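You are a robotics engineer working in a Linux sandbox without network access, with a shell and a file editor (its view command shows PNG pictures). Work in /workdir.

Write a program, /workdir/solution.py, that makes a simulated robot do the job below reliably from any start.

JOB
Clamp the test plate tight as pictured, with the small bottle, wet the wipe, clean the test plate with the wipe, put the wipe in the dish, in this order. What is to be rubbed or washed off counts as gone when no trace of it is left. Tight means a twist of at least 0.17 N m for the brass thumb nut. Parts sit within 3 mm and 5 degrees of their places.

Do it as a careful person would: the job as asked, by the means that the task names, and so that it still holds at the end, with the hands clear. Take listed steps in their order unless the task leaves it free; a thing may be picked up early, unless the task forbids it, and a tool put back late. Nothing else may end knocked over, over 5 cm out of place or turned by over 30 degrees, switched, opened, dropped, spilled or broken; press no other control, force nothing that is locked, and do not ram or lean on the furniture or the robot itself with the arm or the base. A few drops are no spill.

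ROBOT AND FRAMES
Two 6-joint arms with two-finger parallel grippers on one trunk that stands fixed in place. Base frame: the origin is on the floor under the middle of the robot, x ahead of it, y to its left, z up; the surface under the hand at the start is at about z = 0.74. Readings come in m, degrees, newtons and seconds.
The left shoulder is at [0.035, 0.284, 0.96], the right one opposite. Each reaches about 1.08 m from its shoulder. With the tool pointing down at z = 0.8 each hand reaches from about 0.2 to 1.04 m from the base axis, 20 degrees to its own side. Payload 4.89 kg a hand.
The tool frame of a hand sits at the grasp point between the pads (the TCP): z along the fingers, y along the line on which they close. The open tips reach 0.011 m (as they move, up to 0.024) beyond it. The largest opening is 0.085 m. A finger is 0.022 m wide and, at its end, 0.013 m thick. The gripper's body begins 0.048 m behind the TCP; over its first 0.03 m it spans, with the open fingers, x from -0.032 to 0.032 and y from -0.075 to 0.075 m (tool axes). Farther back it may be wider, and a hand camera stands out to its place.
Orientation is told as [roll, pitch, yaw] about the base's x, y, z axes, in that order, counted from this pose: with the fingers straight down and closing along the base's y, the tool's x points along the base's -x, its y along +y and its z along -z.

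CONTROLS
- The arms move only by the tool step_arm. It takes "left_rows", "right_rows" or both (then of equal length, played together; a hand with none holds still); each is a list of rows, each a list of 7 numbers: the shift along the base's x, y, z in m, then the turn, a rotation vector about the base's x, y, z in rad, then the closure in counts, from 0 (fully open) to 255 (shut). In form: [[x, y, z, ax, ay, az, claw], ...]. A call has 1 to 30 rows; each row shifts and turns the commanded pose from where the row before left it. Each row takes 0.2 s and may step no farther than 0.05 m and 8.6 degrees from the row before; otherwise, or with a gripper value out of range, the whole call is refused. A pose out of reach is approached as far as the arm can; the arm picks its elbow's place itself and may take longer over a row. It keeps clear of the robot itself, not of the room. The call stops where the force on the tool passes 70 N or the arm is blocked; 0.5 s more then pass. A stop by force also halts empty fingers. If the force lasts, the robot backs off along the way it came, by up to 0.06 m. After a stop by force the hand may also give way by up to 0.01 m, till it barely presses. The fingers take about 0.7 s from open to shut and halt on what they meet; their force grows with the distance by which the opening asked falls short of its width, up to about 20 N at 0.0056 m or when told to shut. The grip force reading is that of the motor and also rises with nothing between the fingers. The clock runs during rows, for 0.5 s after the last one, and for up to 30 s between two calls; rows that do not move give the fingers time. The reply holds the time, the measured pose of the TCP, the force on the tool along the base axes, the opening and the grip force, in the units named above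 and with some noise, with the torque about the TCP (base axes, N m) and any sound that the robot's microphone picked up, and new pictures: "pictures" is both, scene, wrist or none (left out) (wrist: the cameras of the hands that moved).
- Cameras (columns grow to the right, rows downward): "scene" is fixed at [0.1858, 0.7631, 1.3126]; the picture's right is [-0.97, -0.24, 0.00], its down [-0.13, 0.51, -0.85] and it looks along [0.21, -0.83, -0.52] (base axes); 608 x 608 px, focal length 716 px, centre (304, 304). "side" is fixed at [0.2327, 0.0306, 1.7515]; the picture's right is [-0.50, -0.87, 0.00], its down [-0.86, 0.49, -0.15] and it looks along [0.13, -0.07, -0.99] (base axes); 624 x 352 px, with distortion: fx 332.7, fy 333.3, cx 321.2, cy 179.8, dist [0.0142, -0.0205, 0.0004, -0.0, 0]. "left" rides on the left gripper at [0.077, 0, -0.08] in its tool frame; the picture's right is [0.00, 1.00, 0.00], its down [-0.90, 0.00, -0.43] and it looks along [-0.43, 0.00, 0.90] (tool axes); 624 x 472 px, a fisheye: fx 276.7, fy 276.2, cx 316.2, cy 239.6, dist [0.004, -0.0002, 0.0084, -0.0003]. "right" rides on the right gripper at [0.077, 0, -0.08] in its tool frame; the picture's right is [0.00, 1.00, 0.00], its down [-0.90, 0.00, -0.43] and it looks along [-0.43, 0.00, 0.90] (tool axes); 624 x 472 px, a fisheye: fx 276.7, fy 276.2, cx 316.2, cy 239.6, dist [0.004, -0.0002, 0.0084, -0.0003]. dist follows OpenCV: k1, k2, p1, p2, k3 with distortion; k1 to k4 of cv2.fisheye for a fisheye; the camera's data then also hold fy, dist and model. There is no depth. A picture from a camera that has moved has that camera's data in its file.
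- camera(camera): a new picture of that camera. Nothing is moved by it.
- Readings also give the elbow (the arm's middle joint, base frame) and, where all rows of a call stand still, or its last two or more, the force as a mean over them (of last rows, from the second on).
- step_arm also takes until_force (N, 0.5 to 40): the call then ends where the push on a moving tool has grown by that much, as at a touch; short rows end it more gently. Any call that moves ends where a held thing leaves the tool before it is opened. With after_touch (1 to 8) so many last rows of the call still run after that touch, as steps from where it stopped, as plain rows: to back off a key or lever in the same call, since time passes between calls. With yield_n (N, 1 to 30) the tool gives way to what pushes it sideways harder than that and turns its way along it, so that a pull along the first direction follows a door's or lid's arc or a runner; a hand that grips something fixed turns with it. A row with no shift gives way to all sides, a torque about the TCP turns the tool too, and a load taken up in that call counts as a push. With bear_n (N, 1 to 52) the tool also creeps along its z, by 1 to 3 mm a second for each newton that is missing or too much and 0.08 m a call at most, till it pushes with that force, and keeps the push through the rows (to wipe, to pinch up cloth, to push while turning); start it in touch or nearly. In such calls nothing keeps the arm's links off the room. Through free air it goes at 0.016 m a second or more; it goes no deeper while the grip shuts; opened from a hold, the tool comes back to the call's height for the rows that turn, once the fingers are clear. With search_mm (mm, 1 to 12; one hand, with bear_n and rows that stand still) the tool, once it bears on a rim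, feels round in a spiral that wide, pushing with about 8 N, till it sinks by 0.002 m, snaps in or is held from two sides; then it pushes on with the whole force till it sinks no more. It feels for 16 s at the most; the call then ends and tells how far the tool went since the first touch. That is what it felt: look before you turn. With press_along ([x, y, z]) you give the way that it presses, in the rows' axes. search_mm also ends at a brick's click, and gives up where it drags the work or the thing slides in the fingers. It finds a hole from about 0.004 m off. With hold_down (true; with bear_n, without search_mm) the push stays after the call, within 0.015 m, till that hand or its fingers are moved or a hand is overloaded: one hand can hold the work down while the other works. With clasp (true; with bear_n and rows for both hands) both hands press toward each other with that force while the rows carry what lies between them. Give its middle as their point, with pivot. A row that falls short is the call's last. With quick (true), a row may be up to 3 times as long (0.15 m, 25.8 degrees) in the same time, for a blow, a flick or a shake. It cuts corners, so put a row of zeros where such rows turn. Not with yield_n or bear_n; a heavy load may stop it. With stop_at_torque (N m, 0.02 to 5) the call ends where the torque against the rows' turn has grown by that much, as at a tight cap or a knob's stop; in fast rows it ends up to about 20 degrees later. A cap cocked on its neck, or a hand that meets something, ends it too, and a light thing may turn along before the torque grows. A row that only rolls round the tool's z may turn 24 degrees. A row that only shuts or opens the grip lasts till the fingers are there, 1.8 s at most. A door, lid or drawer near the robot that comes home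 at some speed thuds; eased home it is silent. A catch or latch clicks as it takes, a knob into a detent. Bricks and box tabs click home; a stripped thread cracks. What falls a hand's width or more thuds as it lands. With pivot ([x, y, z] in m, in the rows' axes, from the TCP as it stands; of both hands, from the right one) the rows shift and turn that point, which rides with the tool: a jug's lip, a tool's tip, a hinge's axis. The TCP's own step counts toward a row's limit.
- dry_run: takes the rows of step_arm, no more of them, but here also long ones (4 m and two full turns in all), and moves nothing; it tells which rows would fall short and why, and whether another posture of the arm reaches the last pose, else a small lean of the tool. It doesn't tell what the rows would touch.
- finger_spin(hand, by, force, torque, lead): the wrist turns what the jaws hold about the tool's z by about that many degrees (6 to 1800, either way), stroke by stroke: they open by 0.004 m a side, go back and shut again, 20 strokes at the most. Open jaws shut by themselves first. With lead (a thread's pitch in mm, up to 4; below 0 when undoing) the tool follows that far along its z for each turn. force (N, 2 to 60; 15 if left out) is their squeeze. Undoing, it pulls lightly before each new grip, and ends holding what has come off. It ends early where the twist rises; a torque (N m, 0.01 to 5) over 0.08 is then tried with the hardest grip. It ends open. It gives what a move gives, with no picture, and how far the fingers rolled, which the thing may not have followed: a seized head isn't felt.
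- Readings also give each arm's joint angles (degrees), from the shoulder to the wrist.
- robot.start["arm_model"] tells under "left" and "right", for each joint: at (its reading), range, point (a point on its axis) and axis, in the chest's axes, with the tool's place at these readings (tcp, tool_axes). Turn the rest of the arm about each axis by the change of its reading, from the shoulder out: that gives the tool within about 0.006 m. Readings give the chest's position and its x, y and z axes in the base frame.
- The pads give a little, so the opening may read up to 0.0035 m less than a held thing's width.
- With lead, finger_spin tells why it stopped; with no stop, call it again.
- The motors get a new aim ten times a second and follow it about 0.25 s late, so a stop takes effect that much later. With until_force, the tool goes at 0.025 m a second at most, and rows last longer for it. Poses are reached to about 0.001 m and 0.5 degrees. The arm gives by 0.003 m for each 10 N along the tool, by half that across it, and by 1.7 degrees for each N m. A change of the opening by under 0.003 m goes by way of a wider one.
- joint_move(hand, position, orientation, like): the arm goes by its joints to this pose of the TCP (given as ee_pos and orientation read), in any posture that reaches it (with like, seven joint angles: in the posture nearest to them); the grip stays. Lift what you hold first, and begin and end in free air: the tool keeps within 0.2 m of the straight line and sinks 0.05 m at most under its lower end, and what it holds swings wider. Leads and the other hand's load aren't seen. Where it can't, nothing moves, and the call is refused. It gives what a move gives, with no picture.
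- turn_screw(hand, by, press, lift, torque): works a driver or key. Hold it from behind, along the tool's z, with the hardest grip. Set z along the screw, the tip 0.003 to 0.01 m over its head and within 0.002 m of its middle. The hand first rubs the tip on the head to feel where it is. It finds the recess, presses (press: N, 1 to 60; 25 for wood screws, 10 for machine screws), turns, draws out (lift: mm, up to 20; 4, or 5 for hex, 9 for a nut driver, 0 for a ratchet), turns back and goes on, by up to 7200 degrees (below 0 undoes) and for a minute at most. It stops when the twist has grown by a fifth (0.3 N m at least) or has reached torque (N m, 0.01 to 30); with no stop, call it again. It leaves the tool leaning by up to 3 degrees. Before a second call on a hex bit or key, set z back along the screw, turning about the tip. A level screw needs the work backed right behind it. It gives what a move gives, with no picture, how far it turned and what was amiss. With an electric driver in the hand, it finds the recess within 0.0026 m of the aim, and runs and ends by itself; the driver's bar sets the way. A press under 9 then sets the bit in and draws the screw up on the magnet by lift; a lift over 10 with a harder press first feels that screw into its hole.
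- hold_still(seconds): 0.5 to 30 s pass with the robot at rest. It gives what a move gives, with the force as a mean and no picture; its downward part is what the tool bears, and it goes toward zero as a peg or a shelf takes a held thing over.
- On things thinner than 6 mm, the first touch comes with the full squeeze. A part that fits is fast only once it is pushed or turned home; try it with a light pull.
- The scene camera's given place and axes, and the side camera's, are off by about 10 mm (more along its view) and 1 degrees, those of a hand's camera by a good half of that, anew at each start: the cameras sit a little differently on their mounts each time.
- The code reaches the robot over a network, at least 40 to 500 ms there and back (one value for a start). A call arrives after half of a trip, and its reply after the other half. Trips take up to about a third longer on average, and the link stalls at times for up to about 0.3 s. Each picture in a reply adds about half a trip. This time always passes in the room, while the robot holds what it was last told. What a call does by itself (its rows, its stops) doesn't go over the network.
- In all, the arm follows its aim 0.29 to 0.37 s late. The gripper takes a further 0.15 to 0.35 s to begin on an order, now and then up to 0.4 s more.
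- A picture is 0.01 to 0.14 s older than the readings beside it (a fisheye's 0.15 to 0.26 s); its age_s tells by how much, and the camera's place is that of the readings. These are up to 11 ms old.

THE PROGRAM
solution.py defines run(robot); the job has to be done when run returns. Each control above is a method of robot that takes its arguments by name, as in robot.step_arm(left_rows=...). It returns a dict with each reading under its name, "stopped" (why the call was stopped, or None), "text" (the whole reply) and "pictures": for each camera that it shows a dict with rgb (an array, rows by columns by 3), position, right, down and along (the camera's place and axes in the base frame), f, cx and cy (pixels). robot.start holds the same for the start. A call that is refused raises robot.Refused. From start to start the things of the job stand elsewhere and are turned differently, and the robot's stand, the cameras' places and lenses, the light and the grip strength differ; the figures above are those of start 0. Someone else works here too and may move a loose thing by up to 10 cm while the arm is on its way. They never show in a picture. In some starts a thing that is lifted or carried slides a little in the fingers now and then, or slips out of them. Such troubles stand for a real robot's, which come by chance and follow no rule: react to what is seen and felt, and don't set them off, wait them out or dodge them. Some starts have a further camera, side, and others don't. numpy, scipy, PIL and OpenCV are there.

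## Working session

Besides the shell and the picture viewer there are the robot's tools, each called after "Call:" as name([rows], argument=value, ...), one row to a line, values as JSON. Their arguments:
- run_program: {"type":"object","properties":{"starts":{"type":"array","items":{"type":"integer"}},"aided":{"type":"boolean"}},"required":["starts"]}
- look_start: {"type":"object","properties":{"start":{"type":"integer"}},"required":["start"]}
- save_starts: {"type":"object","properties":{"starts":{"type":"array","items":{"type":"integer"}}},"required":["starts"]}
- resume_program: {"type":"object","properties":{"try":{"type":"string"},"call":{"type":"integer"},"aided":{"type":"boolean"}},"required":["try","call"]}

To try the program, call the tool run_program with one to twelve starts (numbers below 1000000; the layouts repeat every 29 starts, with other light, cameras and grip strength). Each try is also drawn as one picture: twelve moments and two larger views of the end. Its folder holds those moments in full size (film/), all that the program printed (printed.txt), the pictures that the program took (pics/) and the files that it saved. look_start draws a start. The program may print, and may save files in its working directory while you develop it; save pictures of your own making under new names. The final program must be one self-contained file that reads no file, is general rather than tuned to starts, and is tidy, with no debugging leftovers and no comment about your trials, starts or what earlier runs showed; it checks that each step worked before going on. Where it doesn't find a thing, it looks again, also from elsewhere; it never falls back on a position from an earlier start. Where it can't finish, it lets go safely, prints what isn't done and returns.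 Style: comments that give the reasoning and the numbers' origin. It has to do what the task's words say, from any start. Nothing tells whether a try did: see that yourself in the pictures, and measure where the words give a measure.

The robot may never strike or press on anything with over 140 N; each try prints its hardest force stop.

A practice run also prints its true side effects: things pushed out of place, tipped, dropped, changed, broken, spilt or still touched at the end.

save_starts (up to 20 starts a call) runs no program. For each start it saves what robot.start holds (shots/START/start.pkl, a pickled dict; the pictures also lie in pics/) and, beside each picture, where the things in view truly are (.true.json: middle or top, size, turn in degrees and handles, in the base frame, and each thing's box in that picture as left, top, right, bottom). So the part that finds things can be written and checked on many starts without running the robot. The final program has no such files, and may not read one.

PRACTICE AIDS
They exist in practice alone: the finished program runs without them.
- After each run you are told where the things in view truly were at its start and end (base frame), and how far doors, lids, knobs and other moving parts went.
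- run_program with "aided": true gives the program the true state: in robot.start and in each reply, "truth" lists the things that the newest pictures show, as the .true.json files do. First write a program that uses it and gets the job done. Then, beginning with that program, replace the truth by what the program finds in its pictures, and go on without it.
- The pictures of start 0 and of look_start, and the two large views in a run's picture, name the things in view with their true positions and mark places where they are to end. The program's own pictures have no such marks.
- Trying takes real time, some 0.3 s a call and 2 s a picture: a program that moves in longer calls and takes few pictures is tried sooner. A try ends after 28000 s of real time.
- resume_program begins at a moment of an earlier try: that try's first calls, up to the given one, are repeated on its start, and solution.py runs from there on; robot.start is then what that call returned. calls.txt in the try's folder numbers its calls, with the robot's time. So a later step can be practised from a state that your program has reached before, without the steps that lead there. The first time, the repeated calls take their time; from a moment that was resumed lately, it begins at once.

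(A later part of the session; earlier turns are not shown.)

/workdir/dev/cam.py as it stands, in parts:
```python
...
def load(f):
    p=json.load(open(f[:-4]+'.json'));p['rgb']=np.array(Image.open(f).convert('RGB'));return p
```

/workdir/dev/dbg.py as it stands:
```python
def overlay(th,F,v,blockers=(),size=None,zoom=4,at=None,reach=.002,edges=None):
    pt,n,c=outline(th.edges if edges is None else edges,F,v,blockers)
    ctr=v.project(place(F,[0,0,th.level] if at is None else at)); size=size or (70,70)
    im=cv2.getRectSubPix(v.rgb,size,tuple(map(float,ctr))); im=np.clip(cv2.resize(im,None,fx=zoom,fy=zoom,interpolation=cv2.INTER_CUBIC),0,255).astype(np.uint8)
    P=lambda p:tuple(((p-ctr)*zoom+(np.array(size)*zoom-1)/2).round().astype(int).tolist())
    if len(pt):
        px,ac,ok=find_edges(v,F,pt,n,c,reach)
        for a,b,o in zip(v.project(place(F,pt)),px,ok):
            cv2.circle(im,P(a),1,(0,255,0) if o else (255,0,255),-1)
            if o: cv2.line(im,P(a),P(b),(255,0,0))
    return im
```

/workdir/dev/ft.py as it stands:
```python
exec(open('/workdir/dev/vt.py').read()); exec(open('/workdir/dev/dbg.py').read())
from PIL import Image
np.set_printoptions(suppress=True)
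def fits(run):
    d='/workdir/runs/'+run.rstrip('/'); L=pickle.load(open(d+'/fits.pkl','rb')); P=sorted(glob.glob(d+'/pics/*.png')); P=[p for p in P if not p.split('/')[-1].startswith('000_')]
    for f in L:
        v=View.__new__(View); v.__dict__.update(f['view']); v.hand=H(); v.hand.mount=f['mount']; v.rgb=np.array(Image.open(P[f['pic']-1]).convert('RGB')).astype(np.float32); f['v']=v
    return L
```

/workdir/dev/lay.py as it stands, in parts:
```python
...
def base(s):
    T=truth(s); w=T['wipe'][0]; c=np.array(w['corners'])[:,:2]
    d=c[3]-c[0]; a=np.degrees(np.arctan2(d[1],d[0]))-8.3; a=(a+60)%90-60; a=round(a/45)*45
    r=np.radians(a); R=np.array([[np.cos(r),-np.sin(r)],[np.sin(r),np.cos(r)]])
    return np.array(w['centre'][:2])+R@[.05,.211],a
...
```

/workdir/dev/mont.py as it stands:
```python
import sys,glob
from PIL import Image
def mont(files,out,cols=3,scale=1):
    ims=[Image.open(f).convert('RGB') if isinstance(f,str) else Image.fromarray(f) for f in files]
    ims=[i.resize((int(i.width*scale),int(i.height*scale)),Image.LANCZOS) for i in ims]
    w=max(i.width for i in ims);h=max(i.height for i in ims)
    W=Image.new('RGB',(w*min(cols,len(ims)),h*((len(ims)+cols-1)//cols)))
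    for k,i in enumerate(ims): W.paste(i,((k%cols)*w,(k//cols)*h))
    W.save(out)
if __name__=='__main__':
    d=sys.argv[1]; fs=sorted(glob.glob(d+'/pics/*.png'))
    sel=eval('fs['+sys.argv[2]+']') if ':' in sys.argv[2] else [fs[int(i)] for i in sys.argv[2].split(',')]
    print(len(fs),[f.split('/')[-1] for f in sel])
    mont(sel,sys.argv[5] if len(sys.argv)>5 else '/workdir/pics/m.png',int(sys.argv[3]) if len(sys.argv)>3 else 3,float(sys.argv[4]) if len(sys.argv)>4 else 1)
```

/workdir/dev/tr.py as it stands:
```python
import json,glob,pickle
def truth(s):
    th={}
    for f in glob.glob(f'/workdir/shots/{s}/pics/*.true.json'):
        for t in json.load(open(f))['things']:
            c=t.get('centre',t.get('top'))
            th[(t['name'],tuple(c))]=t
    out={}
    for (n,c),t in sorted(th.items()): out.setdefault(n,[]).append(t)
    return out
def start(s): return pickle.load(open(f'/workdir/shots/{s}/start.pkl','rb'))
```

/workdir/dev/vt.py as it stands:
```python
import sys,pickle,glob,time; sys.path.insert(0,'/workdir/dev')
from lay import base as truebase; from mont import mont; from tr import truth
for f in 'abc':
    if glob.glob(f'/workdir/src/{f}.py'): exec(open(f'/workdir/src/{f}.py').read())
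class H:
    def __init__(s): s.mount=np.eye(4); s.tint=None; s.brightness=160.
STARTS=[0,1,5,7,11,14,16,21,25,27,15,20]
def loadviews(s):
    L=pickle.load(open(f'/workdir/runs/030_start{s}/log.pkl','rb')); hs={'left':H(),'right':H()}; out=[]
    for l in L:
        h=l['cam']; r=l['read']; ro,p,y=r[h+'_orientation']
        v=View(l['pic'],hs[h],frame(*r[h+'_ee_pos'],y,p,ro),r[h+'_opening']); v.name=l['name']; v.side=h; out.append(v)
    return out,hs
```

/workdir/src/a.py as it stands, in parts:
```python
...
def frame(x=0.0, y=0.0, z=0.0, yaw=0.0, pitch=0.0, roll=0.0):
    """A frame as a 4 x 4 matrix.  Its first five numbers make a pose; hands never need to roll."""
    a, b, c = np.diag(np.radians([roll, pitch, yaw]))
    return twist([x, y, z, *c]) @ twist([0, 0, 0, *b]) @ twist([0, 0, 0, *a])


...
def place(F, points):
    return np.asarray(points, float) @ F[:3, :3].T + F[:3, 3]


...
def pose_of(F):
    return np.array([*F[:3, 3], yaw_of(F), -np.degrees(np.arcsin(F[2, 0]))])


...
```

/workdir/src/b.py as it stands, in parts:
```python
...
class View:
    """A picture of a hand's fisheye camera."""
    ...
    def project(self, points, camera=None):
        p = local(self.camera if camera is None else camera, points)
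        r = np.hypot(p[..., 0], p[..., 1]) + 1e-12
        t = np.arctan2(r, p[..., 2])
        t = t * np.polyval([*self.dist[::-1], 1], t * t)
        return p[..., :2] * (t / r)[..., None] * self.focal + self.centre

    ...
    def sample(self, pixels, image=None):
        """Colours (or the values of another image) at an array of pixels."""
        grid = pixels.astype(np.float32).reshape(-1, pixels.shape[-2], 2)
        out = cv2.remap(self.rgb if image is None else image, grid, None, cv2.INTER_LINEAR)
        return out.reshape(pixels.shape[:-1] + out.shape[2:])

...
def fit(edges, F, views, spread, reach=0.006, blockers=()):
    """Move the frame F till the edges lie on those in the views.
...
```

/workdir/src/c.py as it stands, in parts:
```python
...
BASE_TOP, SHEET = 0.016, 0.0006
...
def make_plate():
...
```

```bash
cd /workdir; for r in 021 022 023 024 028; do echo == $r; cut -c1-330 runs/${r}_start3/printed.txt | head -24; done; python3 dev/mont.py runs/024_start3 : 4 0.6; cp pics/m.png pics/m2.png; python3 dev/mont.py runs/028_start3 0:8 4 0.6
```

```text
== 021
[{'name': 'wipe', 'centre': [0.302, -0.26, 0.743], 'corners': [[0.259, -0.228, 0.743], [0.27, -0.303, 0.743], [0.345, -0.292, 0.743], [0.334, -0.217, 0.743]], 'top_z': 0.744}]
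[{'name': 'wipe', 'centre': [0.302, -0.26, 0.743], 'corners': [[0.259, -0.228, 0.743], [0.27, -0.303, 0.743], [0.345, -0.292, 0.743], [0.334, -0.217, 0.743]], 'top_z': 0.744}]
down t 33.4 [0.3024, -0.2602, 0.7648] [-0.1, 0.0, 97.9] F [0.2, 0.0, 2.5] T [-0.02, 0.03, -0.02] op 0.0484 0.9 stop stopped in row 1 (right hand): the force on the tool changed by as much as was asked; the commanded pose now lies on the row's line, as far along as the tool got []
press t 35.3 [0.3027, -0.2602, 0.7642] [-0.1, 0.0, 97.9] F [-0.7, -0.3, 7.6] T [-0.02, 0.07, 0.04] op 0.0484 1.1 stop  []
[{'name': 'wipe', 'centre': [0.302, -0.26, 0.742], 'corners': [[0.259, -0.228, 0.744], [0.27, -0.303, 0.744], [0.345, -0.292, 0.744], [0.335, -0.217, 0.744]], 'top_z': 0.744}]
pinch t 38.2 [0.3039, -0.2597, 0.7668] [-0.2, 0.0, 97.9] F [0.7, -0.7, 9.6] T [-0.04, 0.02, 0.03] op 0.02 1.3 stop  []
[{'name': 'wipe', 'centre': [0.304, -0.26, 0.746], 'corners': [[0.273, -0.226, 0.742], [0.284, -0.3, 0.742], [0.335, -0.292, 0.742], [0.324, -0.219, 0.742]], 'top_z': 0.76}]
pinch t 41.3 [0.3036, -0.2595, 0.767] [-0.2, 0.0, 97.8] F [-0.3, -0.7, 9.4] T [-0.01, -0.01, 0.02] op 0.0042 42.6 stop  []
[{'name': 'wipe', 'centre': [0.304, -0.259, 0.746], 'corners': [[0.276, -0.228, 0.742], [0.286, -0.297, 0.742], [0.331, -0.29, 0.742], [0.324, -0.223, 0.742]], 'top_z': 0.761}]
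up t 42.6 [0.3033, -0.2602, 0.8042] [0.0, -0.1, 97.8] F [-0.5, 0.5, 0.7] T [-0.01, -0.03, -0.03] op 0.0042 43.3 stop  []
[{'name': 'wipe', 'centre': [0.303, -0.26, 0.778], 'corners': [[0.287, -0.226, 0.762], [0.289, -0.295, 0.764], [0.32, -0.293, 0.762], [0.319, -0.226, 0.764]], 'top_z': 0.798}]
== 022
down t 422.9 [0.3025, -0.2593, 0.7517] [0.0, 0.0, 97.8] F [-0.6, 1.0, -0.2] T [-0.02, -0.01, 0.01] op 0.0854 0.1 stop  ["right hand out of reach, approached as far as the arm can: row 1 (row 1: the arm would meet the robot's body; short by 0.014 m and 0.0 degrees)"]
    [0.302, -0.26, 0.742] 0.743 [[0.259, -0.228, 0.743], [0.27, -0.303, 0.743], [0.345, -0.292, 0.743], [0.334, -0.217, 0.743]]
pinch t 432.6 [0.3027, -0.2594, 0.7639] [0.0, 0.0, 97.9] F [0.1, -0.8, 3.2] T [-0.01, 0.05, -0.01] op 0.0251 2.6 stop  []
    [0.303, -0.26, 0.742] 0.743 [[0.276, -0.232, 0.742], [0.283, -0.293, 0.743], [0.333, -0.286, 0.743], [0.321, -0.226, 0.743]]
up t 433.6 [0.303, -0.2594, 0.7667] [0.0, 0.0, 97.9] F [-0.2, 0.8, -0.3] T [-0.03, 0.0, 0.0] op 0.0251 2.2 stop  []
    [0.303, -0.26, 0.745] 0.746 [[0.276, -0.231, 0.745], [0.283, -0.293, 0.746], [0.332, -0.286, 0.745], [0.321, -0.226, 0.745]]
up t 434.7 [0.3029, -0.2593, 0.7711] [0.0, 0.0, 97.9] F [0.0, 0.7, -0.4] T [0.0, 0.01, 0.02] op 0.0251 2.5 stop  []
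    [0.303, -0.26, 0.749] 0.75 [[0.276, -0.231, 0.749], [0.283, -0.293, 0.75], [0.332, -0.286, 0.749], [0.321, -0.226, 0.75]]
up t 435.8 [0.3026, -0.2594, 0.7809] [-0.1, 0.0, 97.9] F [-0.1, -0.2, 0.0] T [0.01, 0.01, -0.01] op 0.0251 2.8 stop  []
    [0.303, -0.26, 0.759] 0.76 [[0.276, -0.231, 0.759], [0.283, -0.293, 0.76], [0.332, -0.287, 0.759], [0.321, -0.226, 0.76]]
up t 436.9 [0.3027, -0.2593, 0.801] [-0.1, 0.0, 97.9] F [-0.2, -0.3, 0.7] T [0.0, -0.03, -0.03] op 0.0251 2.4 stop  []
    [0.302, -0.26, 0.779] 0.78 [[0.276, -0.231, 0.779], [0.283, -0.293, 0.78], [0.332, -0.287, 0.779], [0.321, -0.226, 0.78]]
== 023
    [0.349, 0.029, 0.803] 0.803 [[0.319, 0.004, 0.803], [0.376, 0.0, 0.803], [0.378, 0.055, 0.803], [0.327, 0.059, 0.802]]
down t 446.9 [0.3498, -0.0506, 0.7805] [0.0, 0.1, 90.0] F [0.7, 1.1, 1.3] T [0.02, 0.02, 0.03] op 0.0252 1.8 stop stopped in row 1 (right hand): the force on the tool changed by as much as was asked; the commanded pose now lies on the row's line, as far along as the tool got []
    [0.35, -0.052, 0.759] 0.76 [[0.319, -0.076, 0.76], [0.376, -0.08, 0.759], [0.378, -0.026, 0.76], [0.327, -0.021, 0.759]]
rub t 453.0 [0.3498, -0.0499, 0.7806] [0.0, -0.1, 90.0] F [-0.1, 2.4, 3.0] T [0.05, 0.01, 0.02] op 0.0254 1.9 stop  []
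    [0.349, -0.051, 0.759] 0.76 [[0.318, -0.075, 0.76], [0.376, -0.079, 0.759], [0.377, -0.025, 0.76], [0.327, -0.02, 0.759]]
    [0.349, 0.028, 0.801] 0.802 [[0.318, 0.004, 0.801], [0.376, -0.001, 0.802], [0.377, 0.054, 0.801], [0.327, 0.059, 0.801]]
down t 459.4 [0.3506, -0.0514, 0.7805] [0.0, 0.1, 90.0] F [0.3, -0.2, 1.5] T [-0.03, -0.02, -0.02] op 0.0248 2.2 stop stopped in row 1 (right hand): the force on the tool changed by as much as was asked; the commanded pose now lies on the row's line, as far along as the tool got []
    [0.35, -0.053, 0.759] 0.76 [[0.319, -0.077, 0.76], [0.376, -0.081, 0.759], [0.378, -0.026, 0.76], [0.328, -0.022, 0.759]]
rub t 465.5 [0.3502, -0.0502, 0.7806] [0.0, -0.1, 90.0] F [0.1, 2.6, 4.6] T [0.09, -0.02, 0.03] op 0.0253 2.4 stop  []
    [0.35, -0.051, 0.759] 0.76 [[0.319, -0.076, 0.76], [0.376, -0.08, 0.759], [0.378, -0.025, 0.76], [0.328, -0.021, 0.759]]
    [0.35, 0.027, 0.801] 0.801 [[0.319, 0.003, 0.801], [0.376, -0.001, 0.801], [0.378, 0.054, 0.801], [0.328, 0.058, 0.801]]
== 024
grip t 472.5 [0.3503, 0.0259, 0.7821] [0.0, 0.3, 89.9] F [-0.4, 0.1, -0.6] T [-0.01, 0.01, 0.02] op 0.0523 0.1 stop  []
    [0.35, 0.025, 0.759] 0.759 [[0.324, 0.055, 0.759], [0.32, -0.005, 0.759], [0.38, -0.004, 0.759], [0.379, 0.056, 0.759]]
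grip t 475.1 [0.3504, 0.0256, 0.7964] [0.0, 0.2, 89.9] F [0.2, 0.4, 0.2] T [-0.02, 0.0, -0.01] op 0.0002 33.7 stop  []
    [0.35, 0.025, 0.759] 0.759 [[0.324, 0.055, 0.759], [0.32, -0.005, 0.759], [0.38, -0.004, 0.759], [0.379, 0.056, 0.759]]
down t 479.4 [0.3502, 0.0257, 0.7844] [0.0, 0.3, 89.9] F [0.3, -0.2, 1.6] T [0.01, -0.02, 0.02] op 0.0002 33.5 stop stopped in row 1 (right hand): the force on the tool changed by as much as was asked; the commanded pose now lies on the row's line, as far along as the tool got []
    [0.35, 0.025, 0.759] 0.759 [[0.324, 0.055, 0.759], [0.32, -0.005, 0.759], [0.38, -0.004, 0.759], [0.379, 0.056, 0.759]]
rub t 486.3 [0.3503, 0.0256, 0.784] [-0.1, 0.4, 89.9] F [0.6, -1.2, 8.4] T [-0.06, 0.03, 0.02] op 0.0002 33.4 stop  []
    [0.351, 0.025, 0.759] 0.76 [[0.324, 0.055, 0.759], [0.321, -0.006, 0.759], [0.38, -0.004, 0.759], [0.379, 0.056, 0.759]]
    [0.35, 0.025, 0.759] 0.759 [[0.323, 0.055, 0.759], [0.321, -0.005, 0.759], [0.38, -0.004, 0.759], [0.378, 0.056, 0.759]]
down t 491.8 [0.3498, 0.0256, 0.7847] [-0.1, -0.2, 89.9] F [-0.4, -0.5, 1.8] T [0.0, 0.03, -0.01] op 0.0002 32.9 stop stopped in row 1 (right hand): the force on the tool changed by as much as was asked; the commanded pose now lies on the row's line, as far along as the tool got []
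    [0.351, 0.025, 0.759] 0.759 [[0.324, 0.055, 0.759], [0.321, -0.005, 0.759], [0.38, -0.003, 0.759], [0.379, 0.056, 0.759]]
rub t 498.7 [0.3504, 0.0245, 0.784] [-0.2, -0.1, 89.9] F [0.3, -2.0, 7.7] T [-0.07, -0.02, 0.01] op 0.0002 32.8 stop  []
    [0.351, 0.024, 0.759] 0.76 [[0.324, 0.054, 0.759], [0.322, -0.007, 0.759], [0.381, -0.004, 0.759], [0.379, 0.055, 0.759]]
    [0.351, 0.024, 0.759] 0.76 [[0.324, 0.054, 0.759], [0.322, -0.006, 0.759], [0.381, -0.004, 0.759], [0.379, 0.055, 0.759]]
down t 504.1 [0.3493, 0.0258, 0.7847] [0.4, -0.3, 89.9] F [-0.3, 0.1, 1.6] T [-0.01, -0.01, 0.01] op 0.0002 32.9 stop stopped in row 1 (right hand): the force on the tool changed by as much as was asked; the commanded pose now lies on the row's line, as far along as the tool got []
    [0.352, 0.024, 0.759] 0.76 [[0.324, 0.054, 0.759], [0.322, -0.006, 0.759], [0.381, -0.004, 0.759], [0.379, 0.056, 0.759]]
rub t 511.0 [0.3493, 0.0256, 0.784] [0.3, -0.2, 89.9] F [-0.5, -1.1, 7.5] T [-0.06, 0.0, 0.02] op 0.0002 33.3 stop  []
    [0.352, 0.024, 0.759] 0.76 [[0.325, 0.054, 0.759], [0.322, -0.007, 0.76], [0.382, -0.004, 0.759], [0.379, 0.055, 0.759]]
    [0.352, 0.024, 0.759] 0.76 [[0.324, 0.054, 0.759], [0.322, -0.006, 0.759], [0.382, -0.004, 0.759], [0.379, 0.055, 0.759]]
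== 028
    ([0.352, 0.024, 0.759], 0.76, [[0.325, 0.054, 0.759], [0.323, -0.007, 0.759], [0.382, -0.004, 0.759], [0.38, 0.055, 0.759]])
down t 519.9 [0.3522, 0.0241, 0.7769] [0.1, 0.2, 89.9] F [0.3, 0.3, 0.8] T [0.0, 0.0, -0.02] op 0.0532 0.1 stop stopped in row 1 (right hand): the force on the tool changed by as much as was asked; the commanded pose now lies on the row's line, as far along as the tool got []
    ([0.352, 0.024, 0.759], 0.76, [[0.325, 0.054, 0.759], [0.323, -0.007, 0.759], [0.382, -0.004, 0.759], [0.38, 0.055, 0.759]])
pinch t 534.5 [0.3527, 0.0251, 0.7807] [0.0, 0.2, 89.9] F [0.4, 0.6, 3.6] T [0.05, -0.01, -0.03] op 0.022 3.3 stop  []
    ([0.352, 0.024, 0.759], 0.76, [[0.322, -0.001, 0.76], [0.378, -0.003, 0.759], [0.38, 0.05, 0.759], [0.331, 0.053, 0.759]])
up t 535.6 [0.3525, 0.0247, 0.7896] [0.0, 0.2, 89.9] F [0.6, 0.0, 0.7] T [-0.01, 0.01, 0.0] op 0.022 3.9 stop  []
    ([0.352, 0.024, 0.768], 0.769, [[0.321, -0.001, 0.767], [0.377, -0.003, 0.767], [0.38, 0.05, 0.768], [0.331, 0.053, 0.768]])
up t 536.7 [0.3526, 0.0247, 0.8191] [0.0, 0.2, 89.9] F [0.2, -0.1, -0.2] T [0.0, 0.01, 0.0] op 0.022 3.5 stop  []
    ([0.352, 0.024, 0.797], 0.799, [[0.322, -0.001, 0.797], [0.377, -0.003, 0.797], [0.38, 0.05, 0.797], [0.331, 0.053, 0.797]])
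truth dish [0.559, -0.142, 0.751] -110.0 0
    ([0.558, -0.142, 0.799], 0.8, [[0.522, -0.163, 0.798], [0.569, -0.176, 0.799], [0.594, -0.12, 0.798], [0.552, -0.108, 0.799]])
down t 544.9 [0.5581, -0.1429, 0.7678] [-0.1, -0.1, 70.2] F [0.5, 0.0, -0.1] T [0.03, 0.02, 0.04] op 0.0215 2.6 stop stopped in row 1 (right hand): the force on the tool changed by as much as was asked; the commanded pose now lies on the row's line, as far along as the tool got []
    ([0.558, -0.143, 0.747], 0.748, [[0.521, -0.164, 0.746], [0.569, -0.176, 0.747], [0.594, -0.121, 0.746], [0.552, -0.109, 0.746]])
grip t 547.5 [0.5582, -0.1428, 0.7687] [-0.1, -0.2, 70.2] F [-1.2, -0.1, -0.4] T [-0.03, -0.03, -0.02] op 0.0448 0.0 stop  []
    ([0.559, -0.144, 0.746], 0.747, [[0.525, -0.17, 0.746], [0.583, -0.174, 0.746], [0.591, -0.117, 0.746], [0.538, -0.112, 0.746]])
    ([0.559, -0.144, 0.746], 0.747, [[0.525, -0.17, 0.746], [0.583, -0.174, 0.746], [0.591, -0.117, 0.746], [0.538, -0.112, 0.746]])
truth brass thumb nut [0.391, -0.246, 0.747] -42.0 0
truth brass thumb nut [0.391, -0.246, 0.747] -42.0 0
j7 before -24.3 by 30
spin t 566.2 [0.3508, -0.0503, 0.8999] [0.2, 0.3, 59.6] F [-0.1, 0.9, 0.4] T [-0.01, -0.01, -0.03] op 0.0 35.1 stop the jaws are shut, and hold nothing ['fingers rolled: 0.0', 'strokes: 0']
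-24.3
j7 before -24.8 by 60
spin t 574.7 [0.3509, -0.0504, 0.8999] [-0.2, -0.2, 60.0] F [0.2, 0.3, 0.0] T [0.02, -0.01, -0.02] op 0.0001 34.4 stop the jaws are shut, and hold nothing ['fingers rolled: 0.0', 'strokes: 0']
-24.7
12 ['289_right.png', '293_right.png', '296_right.png', '298_right.png', '302_right.png', '306_right.png', '308_right.png', '312_right.png', '315_right.png', '317_right.png', '321_right.png', '322_right.png']
13 ['324_right.png', '327_right.png', '330_right.png', '333_right.png', '335_right.png', '338_right.png', '339_right.png', '341_right.png']
```

View /workdir/pics/m2.png

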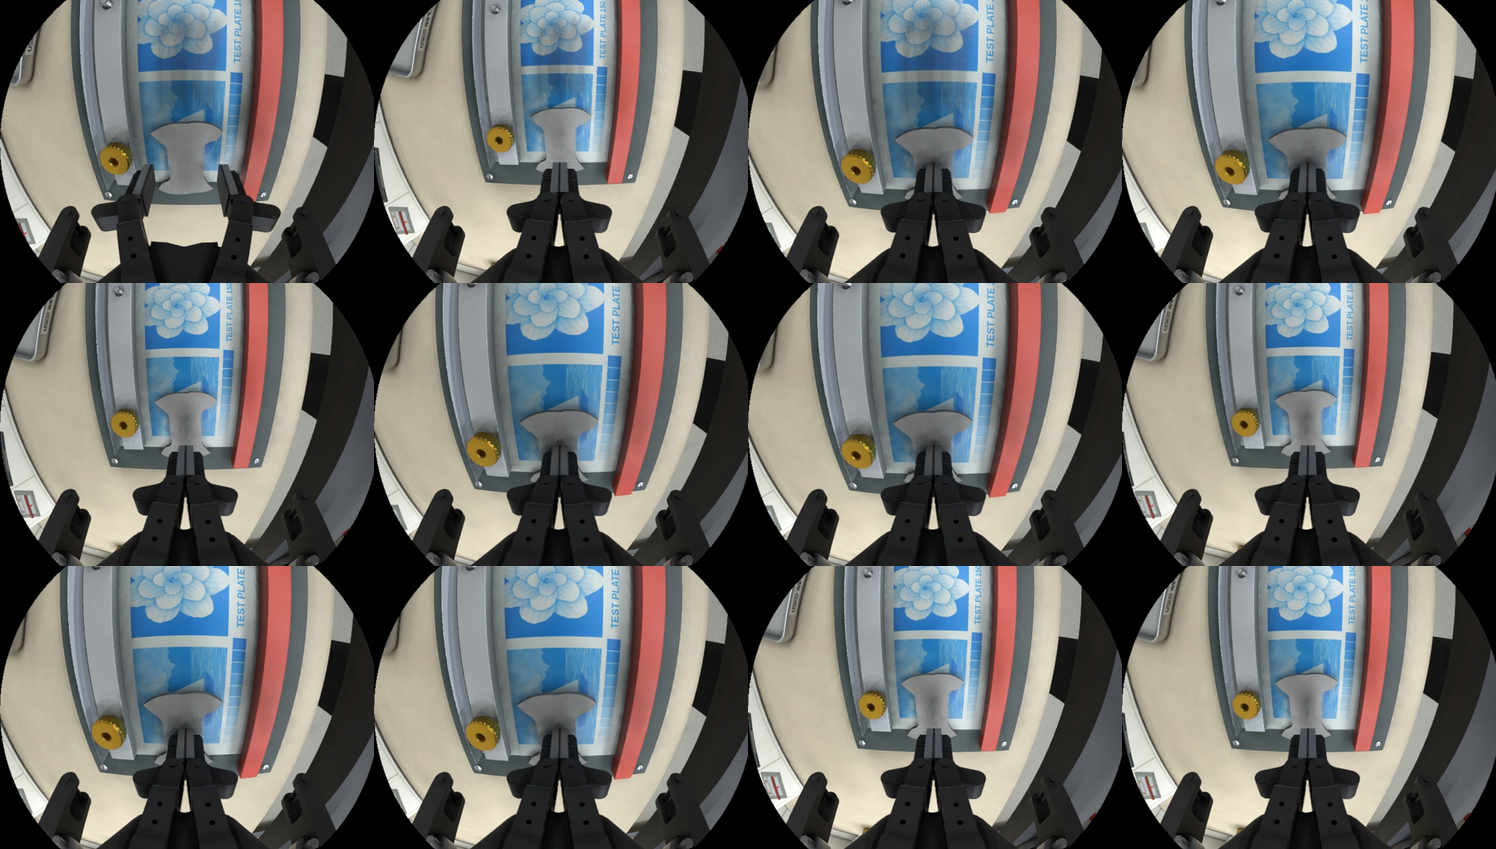

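View /workdir/pics/m.png

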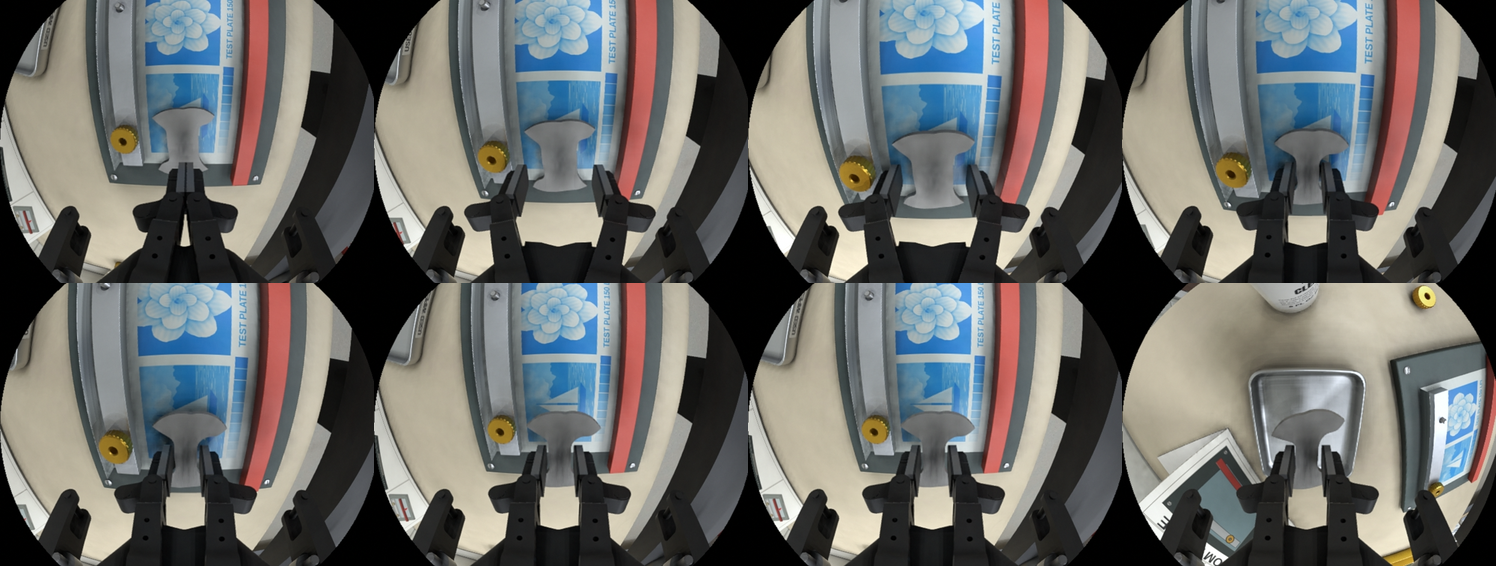

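```bash
cd /workdir; cat > dev/t13.py <<'E'
exec(open('/workdir/dev/ft.py').read())
import json
ims=[]
def topv(v,F):
    u,w=np.meshgrid(np.arange(-.1,.1,.001),np.arange(.05,-.06,-.001))
    return v.sample(v.project(place(F,np.stack([u,w,0*u+SHEET],-1))))
plate=make_plate()
L=pickle.load(open('/workdir/runs/024_start3/log.pkl','rb')); T=[]
for l in L:
    if l['name']=='look':
        p,R=l['pose']; F=np.eye(4); F[:3,:3]=R@np.diag([-1,1,-1]); F[:3,3]=p
        v=View(l['pic'],H(),F,0.0); v.table_colour=np.array([200,190,165.],np.float32)
        if not T:
            P,q=fit(plate.edges,frame(.351,-.049,.756,-90),[v],[.01,.01,.01,.03,.03,.1],.008); print(q,pose_of(P))
        T.append(topv(v,P))
for t in T: ims+= [t.astype(np.uint8)]
for t in T: ims+= [np.clip((t[...,2]-100)*2,0,255).astype(np.uint8)]
for a,b in zip(T,T[1:]+T[:1]):
    r=np.log(ndimage.gaussian_filter(b.mean(2),2)/ndimage.gaussian_filter(a.mean(2),2)); print(np.percentile(r[15:95,70:170],[0,5,50,95,100]).round(3)); ims.append(np.clip(128+r*600,0,255).astype(np.uint8))
for r in ('032_start1','032_start3','032_start27'):
    L=[f for f in fits(r) if f['edges'].shape==plate.edges.shape and f['by']=='settle']
    f=L[-1]; t=topv(f['v'],f['out'][0]); ims.append(np.clip((t[...,2]-100)*2,0,255).astype(np.uint8))
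mont(ims,'/workdir/pics/m.png',4,1.7)
E
python3 dev/t13.py
```

```text
0.6699625958884918 [  0.35579511  -0.04702692   0.74732583 -90.19060535  -0.84968249]
[-0.893 -0.067  0.026  0.274  0.352]
[-1.055 -0.057  0.021  0.037  0.056]
[-0.125  0.019  0.033  0.06   0.456]
[-0.413 -0.335 -0.076  0.069  1.722]/workdir/dev/t13.py:19: RuntimeWarning: invalid value encountered in divide
  r=np.log(ndimage.gaussian_filter(b.mean(2),2)/ndimage.gaussian_filter(a.mean(2),2)); print(np.percentile(r[15:95,70:170],[0,5,50,95,100]).round(3)); ims.append(np.clip(128+r*600,0,255).astype(np.uint8))
/workdir/dev/t13.py:19: RuntimeWarning: divide by zero encountered in log
  r=np.log(ndimage.gaussian_filter(b.mean(2),2)/ndimage.gaussian_filter(a.mean(2),2)); print(np.percentile(r[15:95,70:170],[0,5,50,95,100]).round(3)); ims.append(np.clip(128+r*600,0,255).astype(np.uint8))
/workdir/dev/t13.py:19: RuntimeWarning: invalid value encountered in cast
  r=np.log(ndimage.gaussian_filter(b.mean(2),2)/ndimage.gaussian_filter(a.mean(2),2)); print(np.percentile(r[15:95,70:170],[0,5,50,95,100]).round(3)); ims.append(np.clip(128+r*600,0,255).astype(np.uint8))
/workdir/dev/t13.py:19: RuntimeWarning: divide by zero encountered in divide
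  r=np.log(ndimage.gaussian_filter(b.mean(2),2)/ndimage.gaussian_filter(a.mean(2),2)); print(np.percentile(r[15:95,70:170],[0,5,50,95,100]).round(3)); ims.append(np.clip(128+r*600,0,255).astype(np.uint8))
```

View /workdir/pics/m.png

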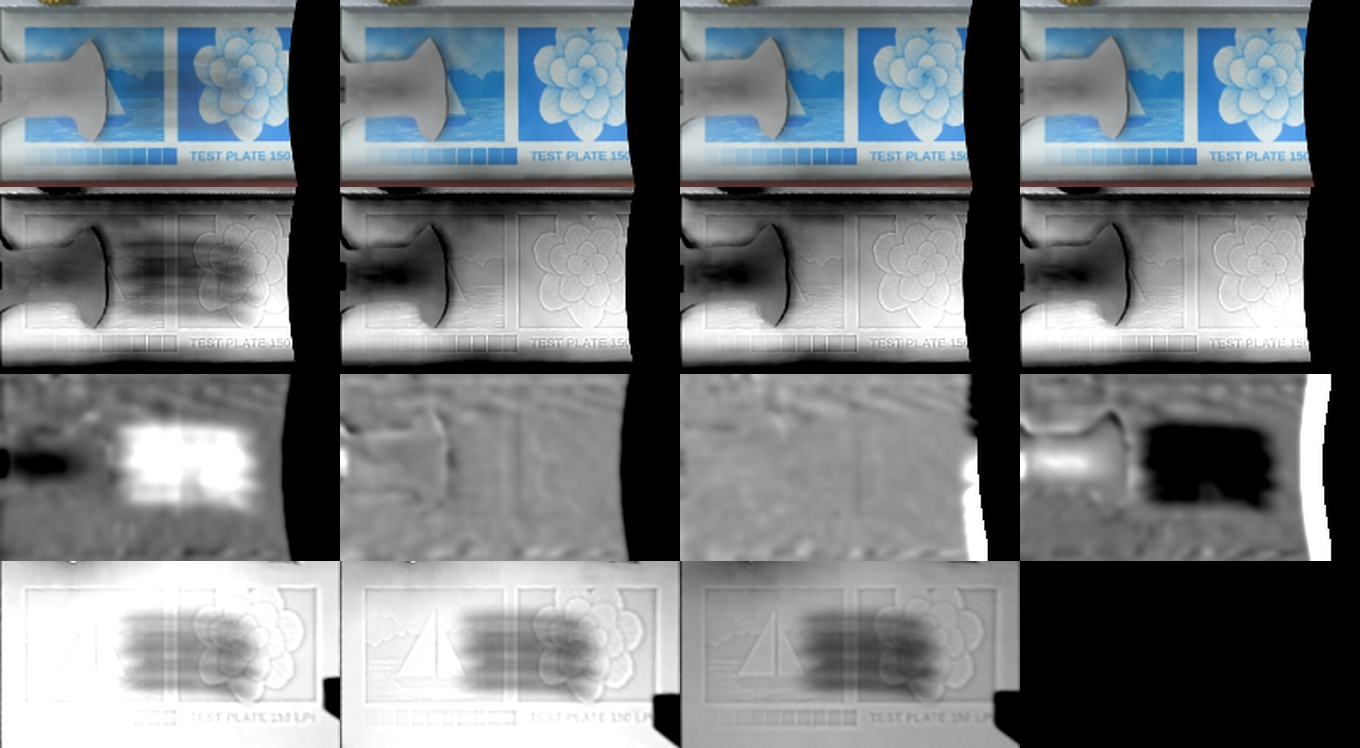

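```bash
cd /workdir; for r in 025_start0 025_start11 026_start0 026_start11; do echo == $r; cut -c1-210 runs/${r}/printed.txt | head -20; done; grep -h -o "stop [a-z].*left the tool[^\[]*" runs/*/printed.txt | head -3; python3 - <<'E'
import sys; sys.path.insert(0,'dev')
from lay import *
for s in (0,5,11,15,17):
    b,a=base(s); t=truth(s)['test plate'][0]; print(s,b.round(3),a,t['centre'],t['yaw'],t['size'],t.get('foot_top_z'),t.get('tilt'))
from mont import mont
mont([f'shots/{s}/pics/000_scene.png' for s in (0,5,11,15,17)],'pics/m.png',3,.8)
E
```

```text
== 025_start0
{'name': 'test plate', 'centre': [0.33, 0.16, 0.749], 'size': [0.2, 0.15, 0.018], 'yaw': 85.0, 'tilt': 0, 'foot_top_z': [0.74, 0.758]}
    {'name': 'test plate', 'centre': [0.33, 0.16, 0.749], 'size': [0.2, 0.15, 0.018], 'yaw': 85.0, 'tilt': 0, 'foot_top_z': [0.74, 0.758]}
down t 11.0 [0.2554, 0.1663, 0.765] [0.0, -0.1, -94.9] F [-0.2, 0.1, 0.2] T [-0.01, 0.02, 0.03] op 0.0253 0.1 stop  []
grip t 12.6 [0.2557, 0.1662, 0.765] [0.1, -0.1, -94.9] F [0.9, -0.7, 0.0] T [-0.02, -0.03, 0.05] op 0.0006 12.4 stop  []
    {'name': 'test plate', 'centre': [0.33, 0.16, 0.749], 'size': [0.2, 0.15, 0.018], 'yaw': 85.0, 'tilt': 0, 'foot_top_z': [0.74, 0.758]}
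tryup t 14.2 [0.2556, 0.1663, 0.7653] [0.1, -0.2, -94.9] F [3.0, -4.4, -8.4] T [-0.08, -0.07, 0.01] op 0.0006 12.7 stop  []
    {'name': 'test plate', 'centre': [0.33, 0.16, 0.749], 'size': [0.2, 0.15, 0.018], 'yaw': 85.0, 'tilt': 0, 'foot_top_z': [0.739, 0.758]}
dn t 15.8 [0.2556, 0.1664, 0.7651] [0.0, -0.3, -94.9] F [0.4, 0.0, -0.8] T [-0.08, 0.04, 0.01] op 0.0006 12.4 stop  []
slide t 17.8 [0.2577, 0.189, 0.7664] [0.3, -0.8, -94.9] F [0.9, -11.2, 0.0] T [-0.23, 0.06, 0.03] op 0.0006 12.3 stop  []
    {'name': 'test plate', 'centre': [0.33, 0.16, 0.749], 'size': [0.2, 0.15, 0.018], 'yaw': 85.0, 'tilt': 0, 'foot_top_z': [0.74, 0.758]}
slide t 20.1 [0.2588, 0.2061, 0.7664] [0.5, -0.8, -94.9] F [7.2, -12.8, -0.6] T [-0.24, -0.06, 0.0] op 0.0006 12.7 stop  ["left hand out of reach, approached as far as the arm can: row 5 (row 5: the arm would m
    {'name': 'test plate', 'centre': [0.33, 0.161, 0.749], 'size': [0.2, 0.15, 0.018], 'yaw': 85.0, 'tilt': 0, 'foot_top_z': [0.74, 0.758]}
slide t 21.7 [0.2584, 0.2064, 0.7664] [0.5, -0.7, -94.9] F [5.2, -12.2, -0.3] T [-0.16, -0.09, 0.06] op 0.0006 12.4 stop  ["left hand out of reach, approached as far as the arm can: row 1 (row 1: the arm would 
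    {'name': 'test plate', 'centre': [0.33, 0.161, 0.749], 'size': [0.2, 0.15, 0.018], 'yaw': 85.0, 'tilt': 0, 'foot_top_z': [0.74, 0.758]}
slide t 23.2 [0.2579, 0.2064, 0.7663] [0.4, -0.7, -94.8] F [4.4, -10.8, -0.5] T [-0.2, -0.05, 0.06] op 0.0006 12.4 stop  ["left hand out of reach, approached as far as the arm can: row 1 (row 1: the arm would m
    {'name': 'test plate', 'centre': [0.329, 0.161, 0.749], 'size': [0.2, 0.15, 0.018], 'yaw': 85.0, 'tilt': 0, 'foot_top_z': [0.74, 0.758]}
slide t 24.8 [0.2577, 0.2066, 0.7663] [0.4, -0.7, -94.8] F [4.2, -10.6, -0.3] T [-0.26, -0.06, 0.1] op 0.0006 12.6 stop  ["left hand out of reach, approached as far as the arm can: row 1 (row 1: the arm would m
    {'name': 'test plate', 'centre': [0.329, 0.162, 0.749], 'size': [0.2, 0.15, 0.018], 'yaw': 86.0, 'tilt': 0, 'foot_top_z': [0.74, 0.758]}
up t 27.1 [0.256, 0.2102, 0.793] [0.1, -0.1, -94.8] F [-0.6, 0.0, -0.2] T [-0.02, 0.04, 0.01] op 0.0 15.7 stop stopped in row 6 (left hand): the held thing left the tool; the commanded pose is now the measured 
    {'name': 'test plate', 'centre': [0.329, 0.162, 0.749], 'size': [0.2, 0.15, 0.018], 'yaw': 86.0, 'tilt': 0, 'foot_top_z': [0.74, 0.758]}
== 025_start11
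{'name': 'test plate', 'centre': [0.316, 0.091, 0.749], 'size': [0.2, 0.15, 0.018], 'yaw': 70.0, 'tilt': 0, 'foot_top_z': [0.739, 0.758]}
    {'name': 'test plate', 'centre': [0.316, 0.091, 0.749], 'size': [0.2, 0.15, 0.018], 'yaw': 70.0, 'tilt': 0, 'foot_top_z': [0.739, 0.758]}
down t 10.4 [0.2458, 0.1166, 0.7664] [0.0, 0.2, -110.0] F [-0.1, 0.3, 0.0] T [-0.02, -0.03, 0.01] op 0.0248 0.0 stop  []
grip t 11.7 [0.2455, 0.1168, 0.7664] [-0.1, 0.1, -110.1] F [-0.5, -0.8, -0.3] T [0.3, -0.07, -0.04] op 0.0011 31.9 stop  []
    {'name': 'test plate', 'centre': [0.316, 0.091, 0.749], 'size': [0.2, 0.15, 0.018], 'yaw': 70.0, 'tilt': 0, 'foot_top_z': [0.739, 0.758]}
tryup t 12.9 [0.2455, 0.1168, 0.7665] [-0.1, 0.1, -110.1] F [-0.7, -2.8, -8.9] T [-0.21, 0.09, 0.0] op 0.0011 32.2 stop  []
    {'name': 'test plate', 'centre': [0.315, 0.091, 0.749], 'size': [0.2, 0.15, 0.018], 'yaw': 70.0, 'tilt': 0, 'foot_top_z': [0.739, 0.758]}
dn t 14.1 [0.2455, 0.1169, 0.7665] [-0.2, 0.1, -110.1] F [-3.8, 3.4, 2.5] T [-0.3, 0.2, -0.02] op 0.0011 32.4 stop  []
slide t 16.0 [0.2498, 0.1306, 0.7681] [1.1, -1.7, -110.2] F [6.4, -37.5, 0.0] T [-0.76, 0.05, -0.01] op 0.0011 32.5 stop  []
    {'name': 'test plate', 'centre': [0.315, 0.091, 0.749], 'size': [0.2, 0.15, 0.018], 'yaw': 70.0, 'tilt': 0, 'foot_top_z': [0.739, 0.758]}
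slide t 18.0 [0.2568, 0.152, 0.7706] [2.2, -1.6, -110.2] F [25.9, -44.0, -4.4] T [-0.72, -0.35, -0.05] op 0.0011 32.8 stop  []
    {'name': 'test plate', 'centre': [0.315, 0.092, 0.749], 'size': [0.2, 0.15, 0.018], 'yaw': 70.0, 'tilt': 0, 'foot_top_z': [0.739, 0.758]}
slide t 20.0 [0.2631, 0.1757, 0.7726] [3.4, -1.8, -110.1] F [40.2, -51.0, -0.7] T [-0.88, -0.67, 0.06] op 0.0011 32.9 stop  []
    {'name': 'test plate', 'centre': [0.314, 0.094, 0.749], 'size': [0.2, 0.15, 0.018], 'yaw': 70.0, 'tilt': 0, 'foot_top_z': [0.739, 0.758]}
slide t 21.6 [0.2638, 0.1861, 0.773] [3.6, -1.6, -109.6] F [41.3, -48.7, 1.1] T [-0.91, -0.66, 0.3] op 0.0011 32.5 stop  ["left hand out of reach, approached as far as the arm can: row 3 (row 3: the arm would m
    {'name': 'test plate', 'centre': [0.313, 0.095, 0.749], 'size': [0.2, 0.15, 0.018], 'yaw': 71.0, 'tilt': 0, 'foot_top_z': [0.739, 0.758]}
slide t 22.8 [0.2624, 0.1875, 0.7729] [3.3, -1.5, -109.4] F [39.8, -45.7, 0.8] T [-0.88, -0.67, 0.39] op 0.0009 32.3 stop  ["left hand out of reach, approached as far as the arm can: row 1 (row 1: the arm would
    {'name': 'test plate', 'centre': [0.312, 0.096, 0.749], 'size': [0.2, 0.15, 0.018], 'yaw': 72.0, 'tilt': 0, 'foot_top_z': [0.739, 0.758]}
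up t 24.5 [0.2479, 0.1987, 0.7878] [1.2, -0.2, -109.7] F [-0.4, -0.6, 0.6] T [0.04, 0.04, -0.03] op 0.0 32.2 stop stopped in row 5 (left hand): the held thing left the tool; the commanded pose is now the measur
    {'name': 'test plate', 'centre': [0.311, 0.097, 0.749], 'size': [0.2, 0.15, 0.018], 'yaw': 72.0, 'tilt': 0, 'foot_top_z': [0.739, 0.758]}
== 026_start0
{'name': 'test plate', 'centre': [0.33, 0.16, 0.749], 'size': [0.2, 0.15, 0.018], 'yaw': 85.0, 'tilt': 0, 'foot_top_z': [0.74, 0.758]}
down t 8.2 [0.344, 0.1138, 0.7644] [0.0, 0.1, 89.9] F [-0.8, -0.2, 1.3] T [-0.01, 0.0, -0.02] op 0.0001 10.3 stop stopped in row 1 (left hand): the force on the tool changed by as much as was asked; the command
drag20 t 15.2 [0.345, 0.1193, 0.764] [-0.3, 0.6, 89.9] F [-0.9, -9.6, 19.4] T [-0.1, 0.04, 0.0] op 0.0001 10.2 stop  []
    ([0.33, 0.161, 0.749], 85.0, [0.739, 0.758])
drag20 t 22.6 [0.3455, 0.129, 0.764] [-0.3, 0.7, 89.9] F [-0.9, -8.7, 18.9] T [-0.11, 0.04, 0.01] op 0.0001 9.7 stop  []
    ([0.33, 0.162, 0.749], 86.0, [0.739, 0.758])
drag40 t 29.9 [0.346, 0.1341, 0.7639] [-0.5, 1.0, 89.9] F [-1.5, -20.6, 38.9] T [-0.14, 0.08, 0.04] op 0.0001 10.1 stop  []
    ([0.33, 0.162, 0.749], 86.0, [0.739, 0.758])
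drag40 t 37.3 [0.3468, 0.143, 0.764] [-0.5, 1.0, 89.9] F [-2.4, -20.3, 39.9] T [-0.13, 0.12, 0.02] op 0.0001 10.3 stop  []
    ([0.329, 0.163, 0.749], 86.0, [0.739, 0.758])
drag40 t 44.7 [0.3468, 0.1517, 0.764] [-0.7, 1.0, 89.9] F [-1.3, -19.6, 39.9] T [-0.12, 0.12, 0.05] op 0.0001 9.8 stop  []
    ([0.329, 0.164, 0.749], 87.0, [0.739, 0.758])
drag50 t 52.1 [0.3474, 0.1591, 0.7641] [-0.8, 1.2, 89.9] F [-1.7, -26.1, 50.0] T [-0.14, 0.14, 0.04] op 0.0001 10.2 stop  []
    ([0.329, 0.166, 0.749], 87.0, [0.739, 0.758])
drag50 t 59.5 [0.3473, 0.1682, 0.764] [-0.8, 1.2, 89.9] F [-1.7, -26.2, 50.6] T [-0.09, 0.08, 0.07] op 0.0001 10.0 stop  []
    ([0.328, 0.167, 0.749], 88.0, [0.739, 0.758])
drag50 t 66.9 [0.3473, 0.1776, 0.764] [-0.8, 1.1, 89.9] F [-1.3, -24.9, 49.5] T [-0.15, 0.1, 0.07] op 0.0001 10.5 stop  []
    ([0.328, 0.168, 0.749], 88.0, [0.739, 0.758])
up t 69.5 [0.3438, 0.1864, 0.7958] [0.0, 0.1, 89.9] F [0.0, 0.2, 0.5] T [0.02, 0.0, 0.01] op 0.0001 15.7 stop  []
    ([0.328, 0.168, 0.749], 88.0, [0.74, 0.758])
== 026_start11
{'name': 'test plate', 'centre': [0.316, 0.091, 0.749], 'size': [0.2, 0.15, 0.018], 'yaw': 70.0, 'tilt': 0, 'foot_top_z': [0.739, 0.758]}
down t 7.8 [0.3457, 0.115, 0.7642] [0.2, 0.0, 89.8] F [0.7, -0.1, -0.1] T [0.04, 0.01, 0.01] op 0.0 32.3 stop stopped in row 1 (left hand): the force on the tool changed by as much as was asked; the commanded p
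drag20 t 14.6 [0.3465, 0.1211, 0.7641] [-0.1, 0.6, 89.7] F [-2.6, -7.4, 21.5] T [-0.12, 0.04, 0.03] op 0.0 29.7 stop  []
    ([0.316, 0.091, 0.749], 70.0, [0.739, 0.758])
drag20 t 21.5 [0.3469, 0.1303, 0.764] [-0.2, 0.6, 89.7] F [-0.7, -7.9, 19.1] T [-0.07, 0.03, -0.02] op 0.0 29.9 stop  []
    ([0.316, 0.092, 0.749], 70.0, [0.739, 0.758])
drag40 t 28.5 [0.3475, 0.1344, 0.7639] [-0.4, 1.0, 89.7] F [-3.7, -20.2, 39.5] T [-0.13, 0.13, 0.03] op 0.0 30.2 stop  []
    ([0.316, 0.093, 0.749], 70.0, [0.739, 0.758])
drag40 t 35.5 [0.3484, 0.1439, 0.7641] [-0.5, 1.0, 89.7] F [-1.5, -21.6, 39.9] T [-0.15, 0.06, 0.02] op 0.0 29.6 stop  []
    ([0.316, 0.094, 0.749], 71.0, [0.739, 0.758])
drag40 t 42.5 [0.3486, 0.1528, 0.764] [-0.4, 1.1, 89.7] F [-0.1, -20.3, 37.1] T [-0.22, 0.03, 0.05] op 0.0 30.0 stop  []
    ([0.316, 0.094, 0.749], 71.0, [0.739, 0.758])
drag50 t 49.5 [0.3489, 0.16, 0.764] [-0.6, 1.2, 89.7] F [-3.3, -27.5, 51.7] T [-0.19, 0.13, 0.08] op 0.0 30.2 stop  []
    ([0.316, 0.095, 0.749], 71.0, [0.739, 0.758])
drag50 t 56.5 [0.349, 0.1691, 0.7641] [-0.7, 1.2, 89.7] F [-1.5, -27.0, 51.1] T [-0.14, 0.08, 0.04] op 0.0 29.6 stop  []
    ([0.316, 0.096, 0.749], 71.0, [0.739, 0.758])
drag50 t 63.4 [0.3491, 0.1783, 0.7638] [-0.6, 1.1, 89.7] F [-1.8, -25.7, 52.7] T [-0.11, 0.1, 0.04] op 0.0 29.5 stop  []
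    ([0.316, 0.097, 0.749], 72.0, [0.739, 0.758])
up t 65.6 [0.3453, 0.1879, 0.795] [-0.1, 0.0, 89.7] F [-0.1, -0.8, 0.6] T [-0.02, 0.0, -0.01] op 0.0 32.2 stop  []
    ([0.316, 0.097, 0.749], 72.0, [0.739, 0.758])
stop stopped in row 7 (left hand): the held thing left the tool; the commanded pose is now the measured one 
stop stopped in row 2 (right hand): the held thing left the tool; the commanded pose is now the measured one 
stop stopped in row 6 (left hand): the held thing left the tool; the commanded pose is now the measured one 
0 [ 0.352 -0.049] 0 [0.33, 0.16, 0.749] 85.0 [0.2, 0.15, 0.018] [0.74, 0.758] 0
5 [0.452 0.001] 0 [0.45, 0.207, 0.749] -38.0 [0.2, 0.15, 0.018] [0.739, 0.758] 0
11 [ 0.352 -0.049] 0 [0.316, 0.091, 0.749] 70.0 [0.2, 0.15, 0.018] [0.739, 0.758] 0
15 [ 0.402 -0.099] 0 [0.38, 0.114, 0.749] -65.0 [0.2, 0.15, 0.018] [0.739, 0.758] 0
17 [0.352 0.001] 0 [0.31, 0.203, 0.749] 4.0 [0.2, 0.15, 0.018] [0.74, 0.758] 0
```

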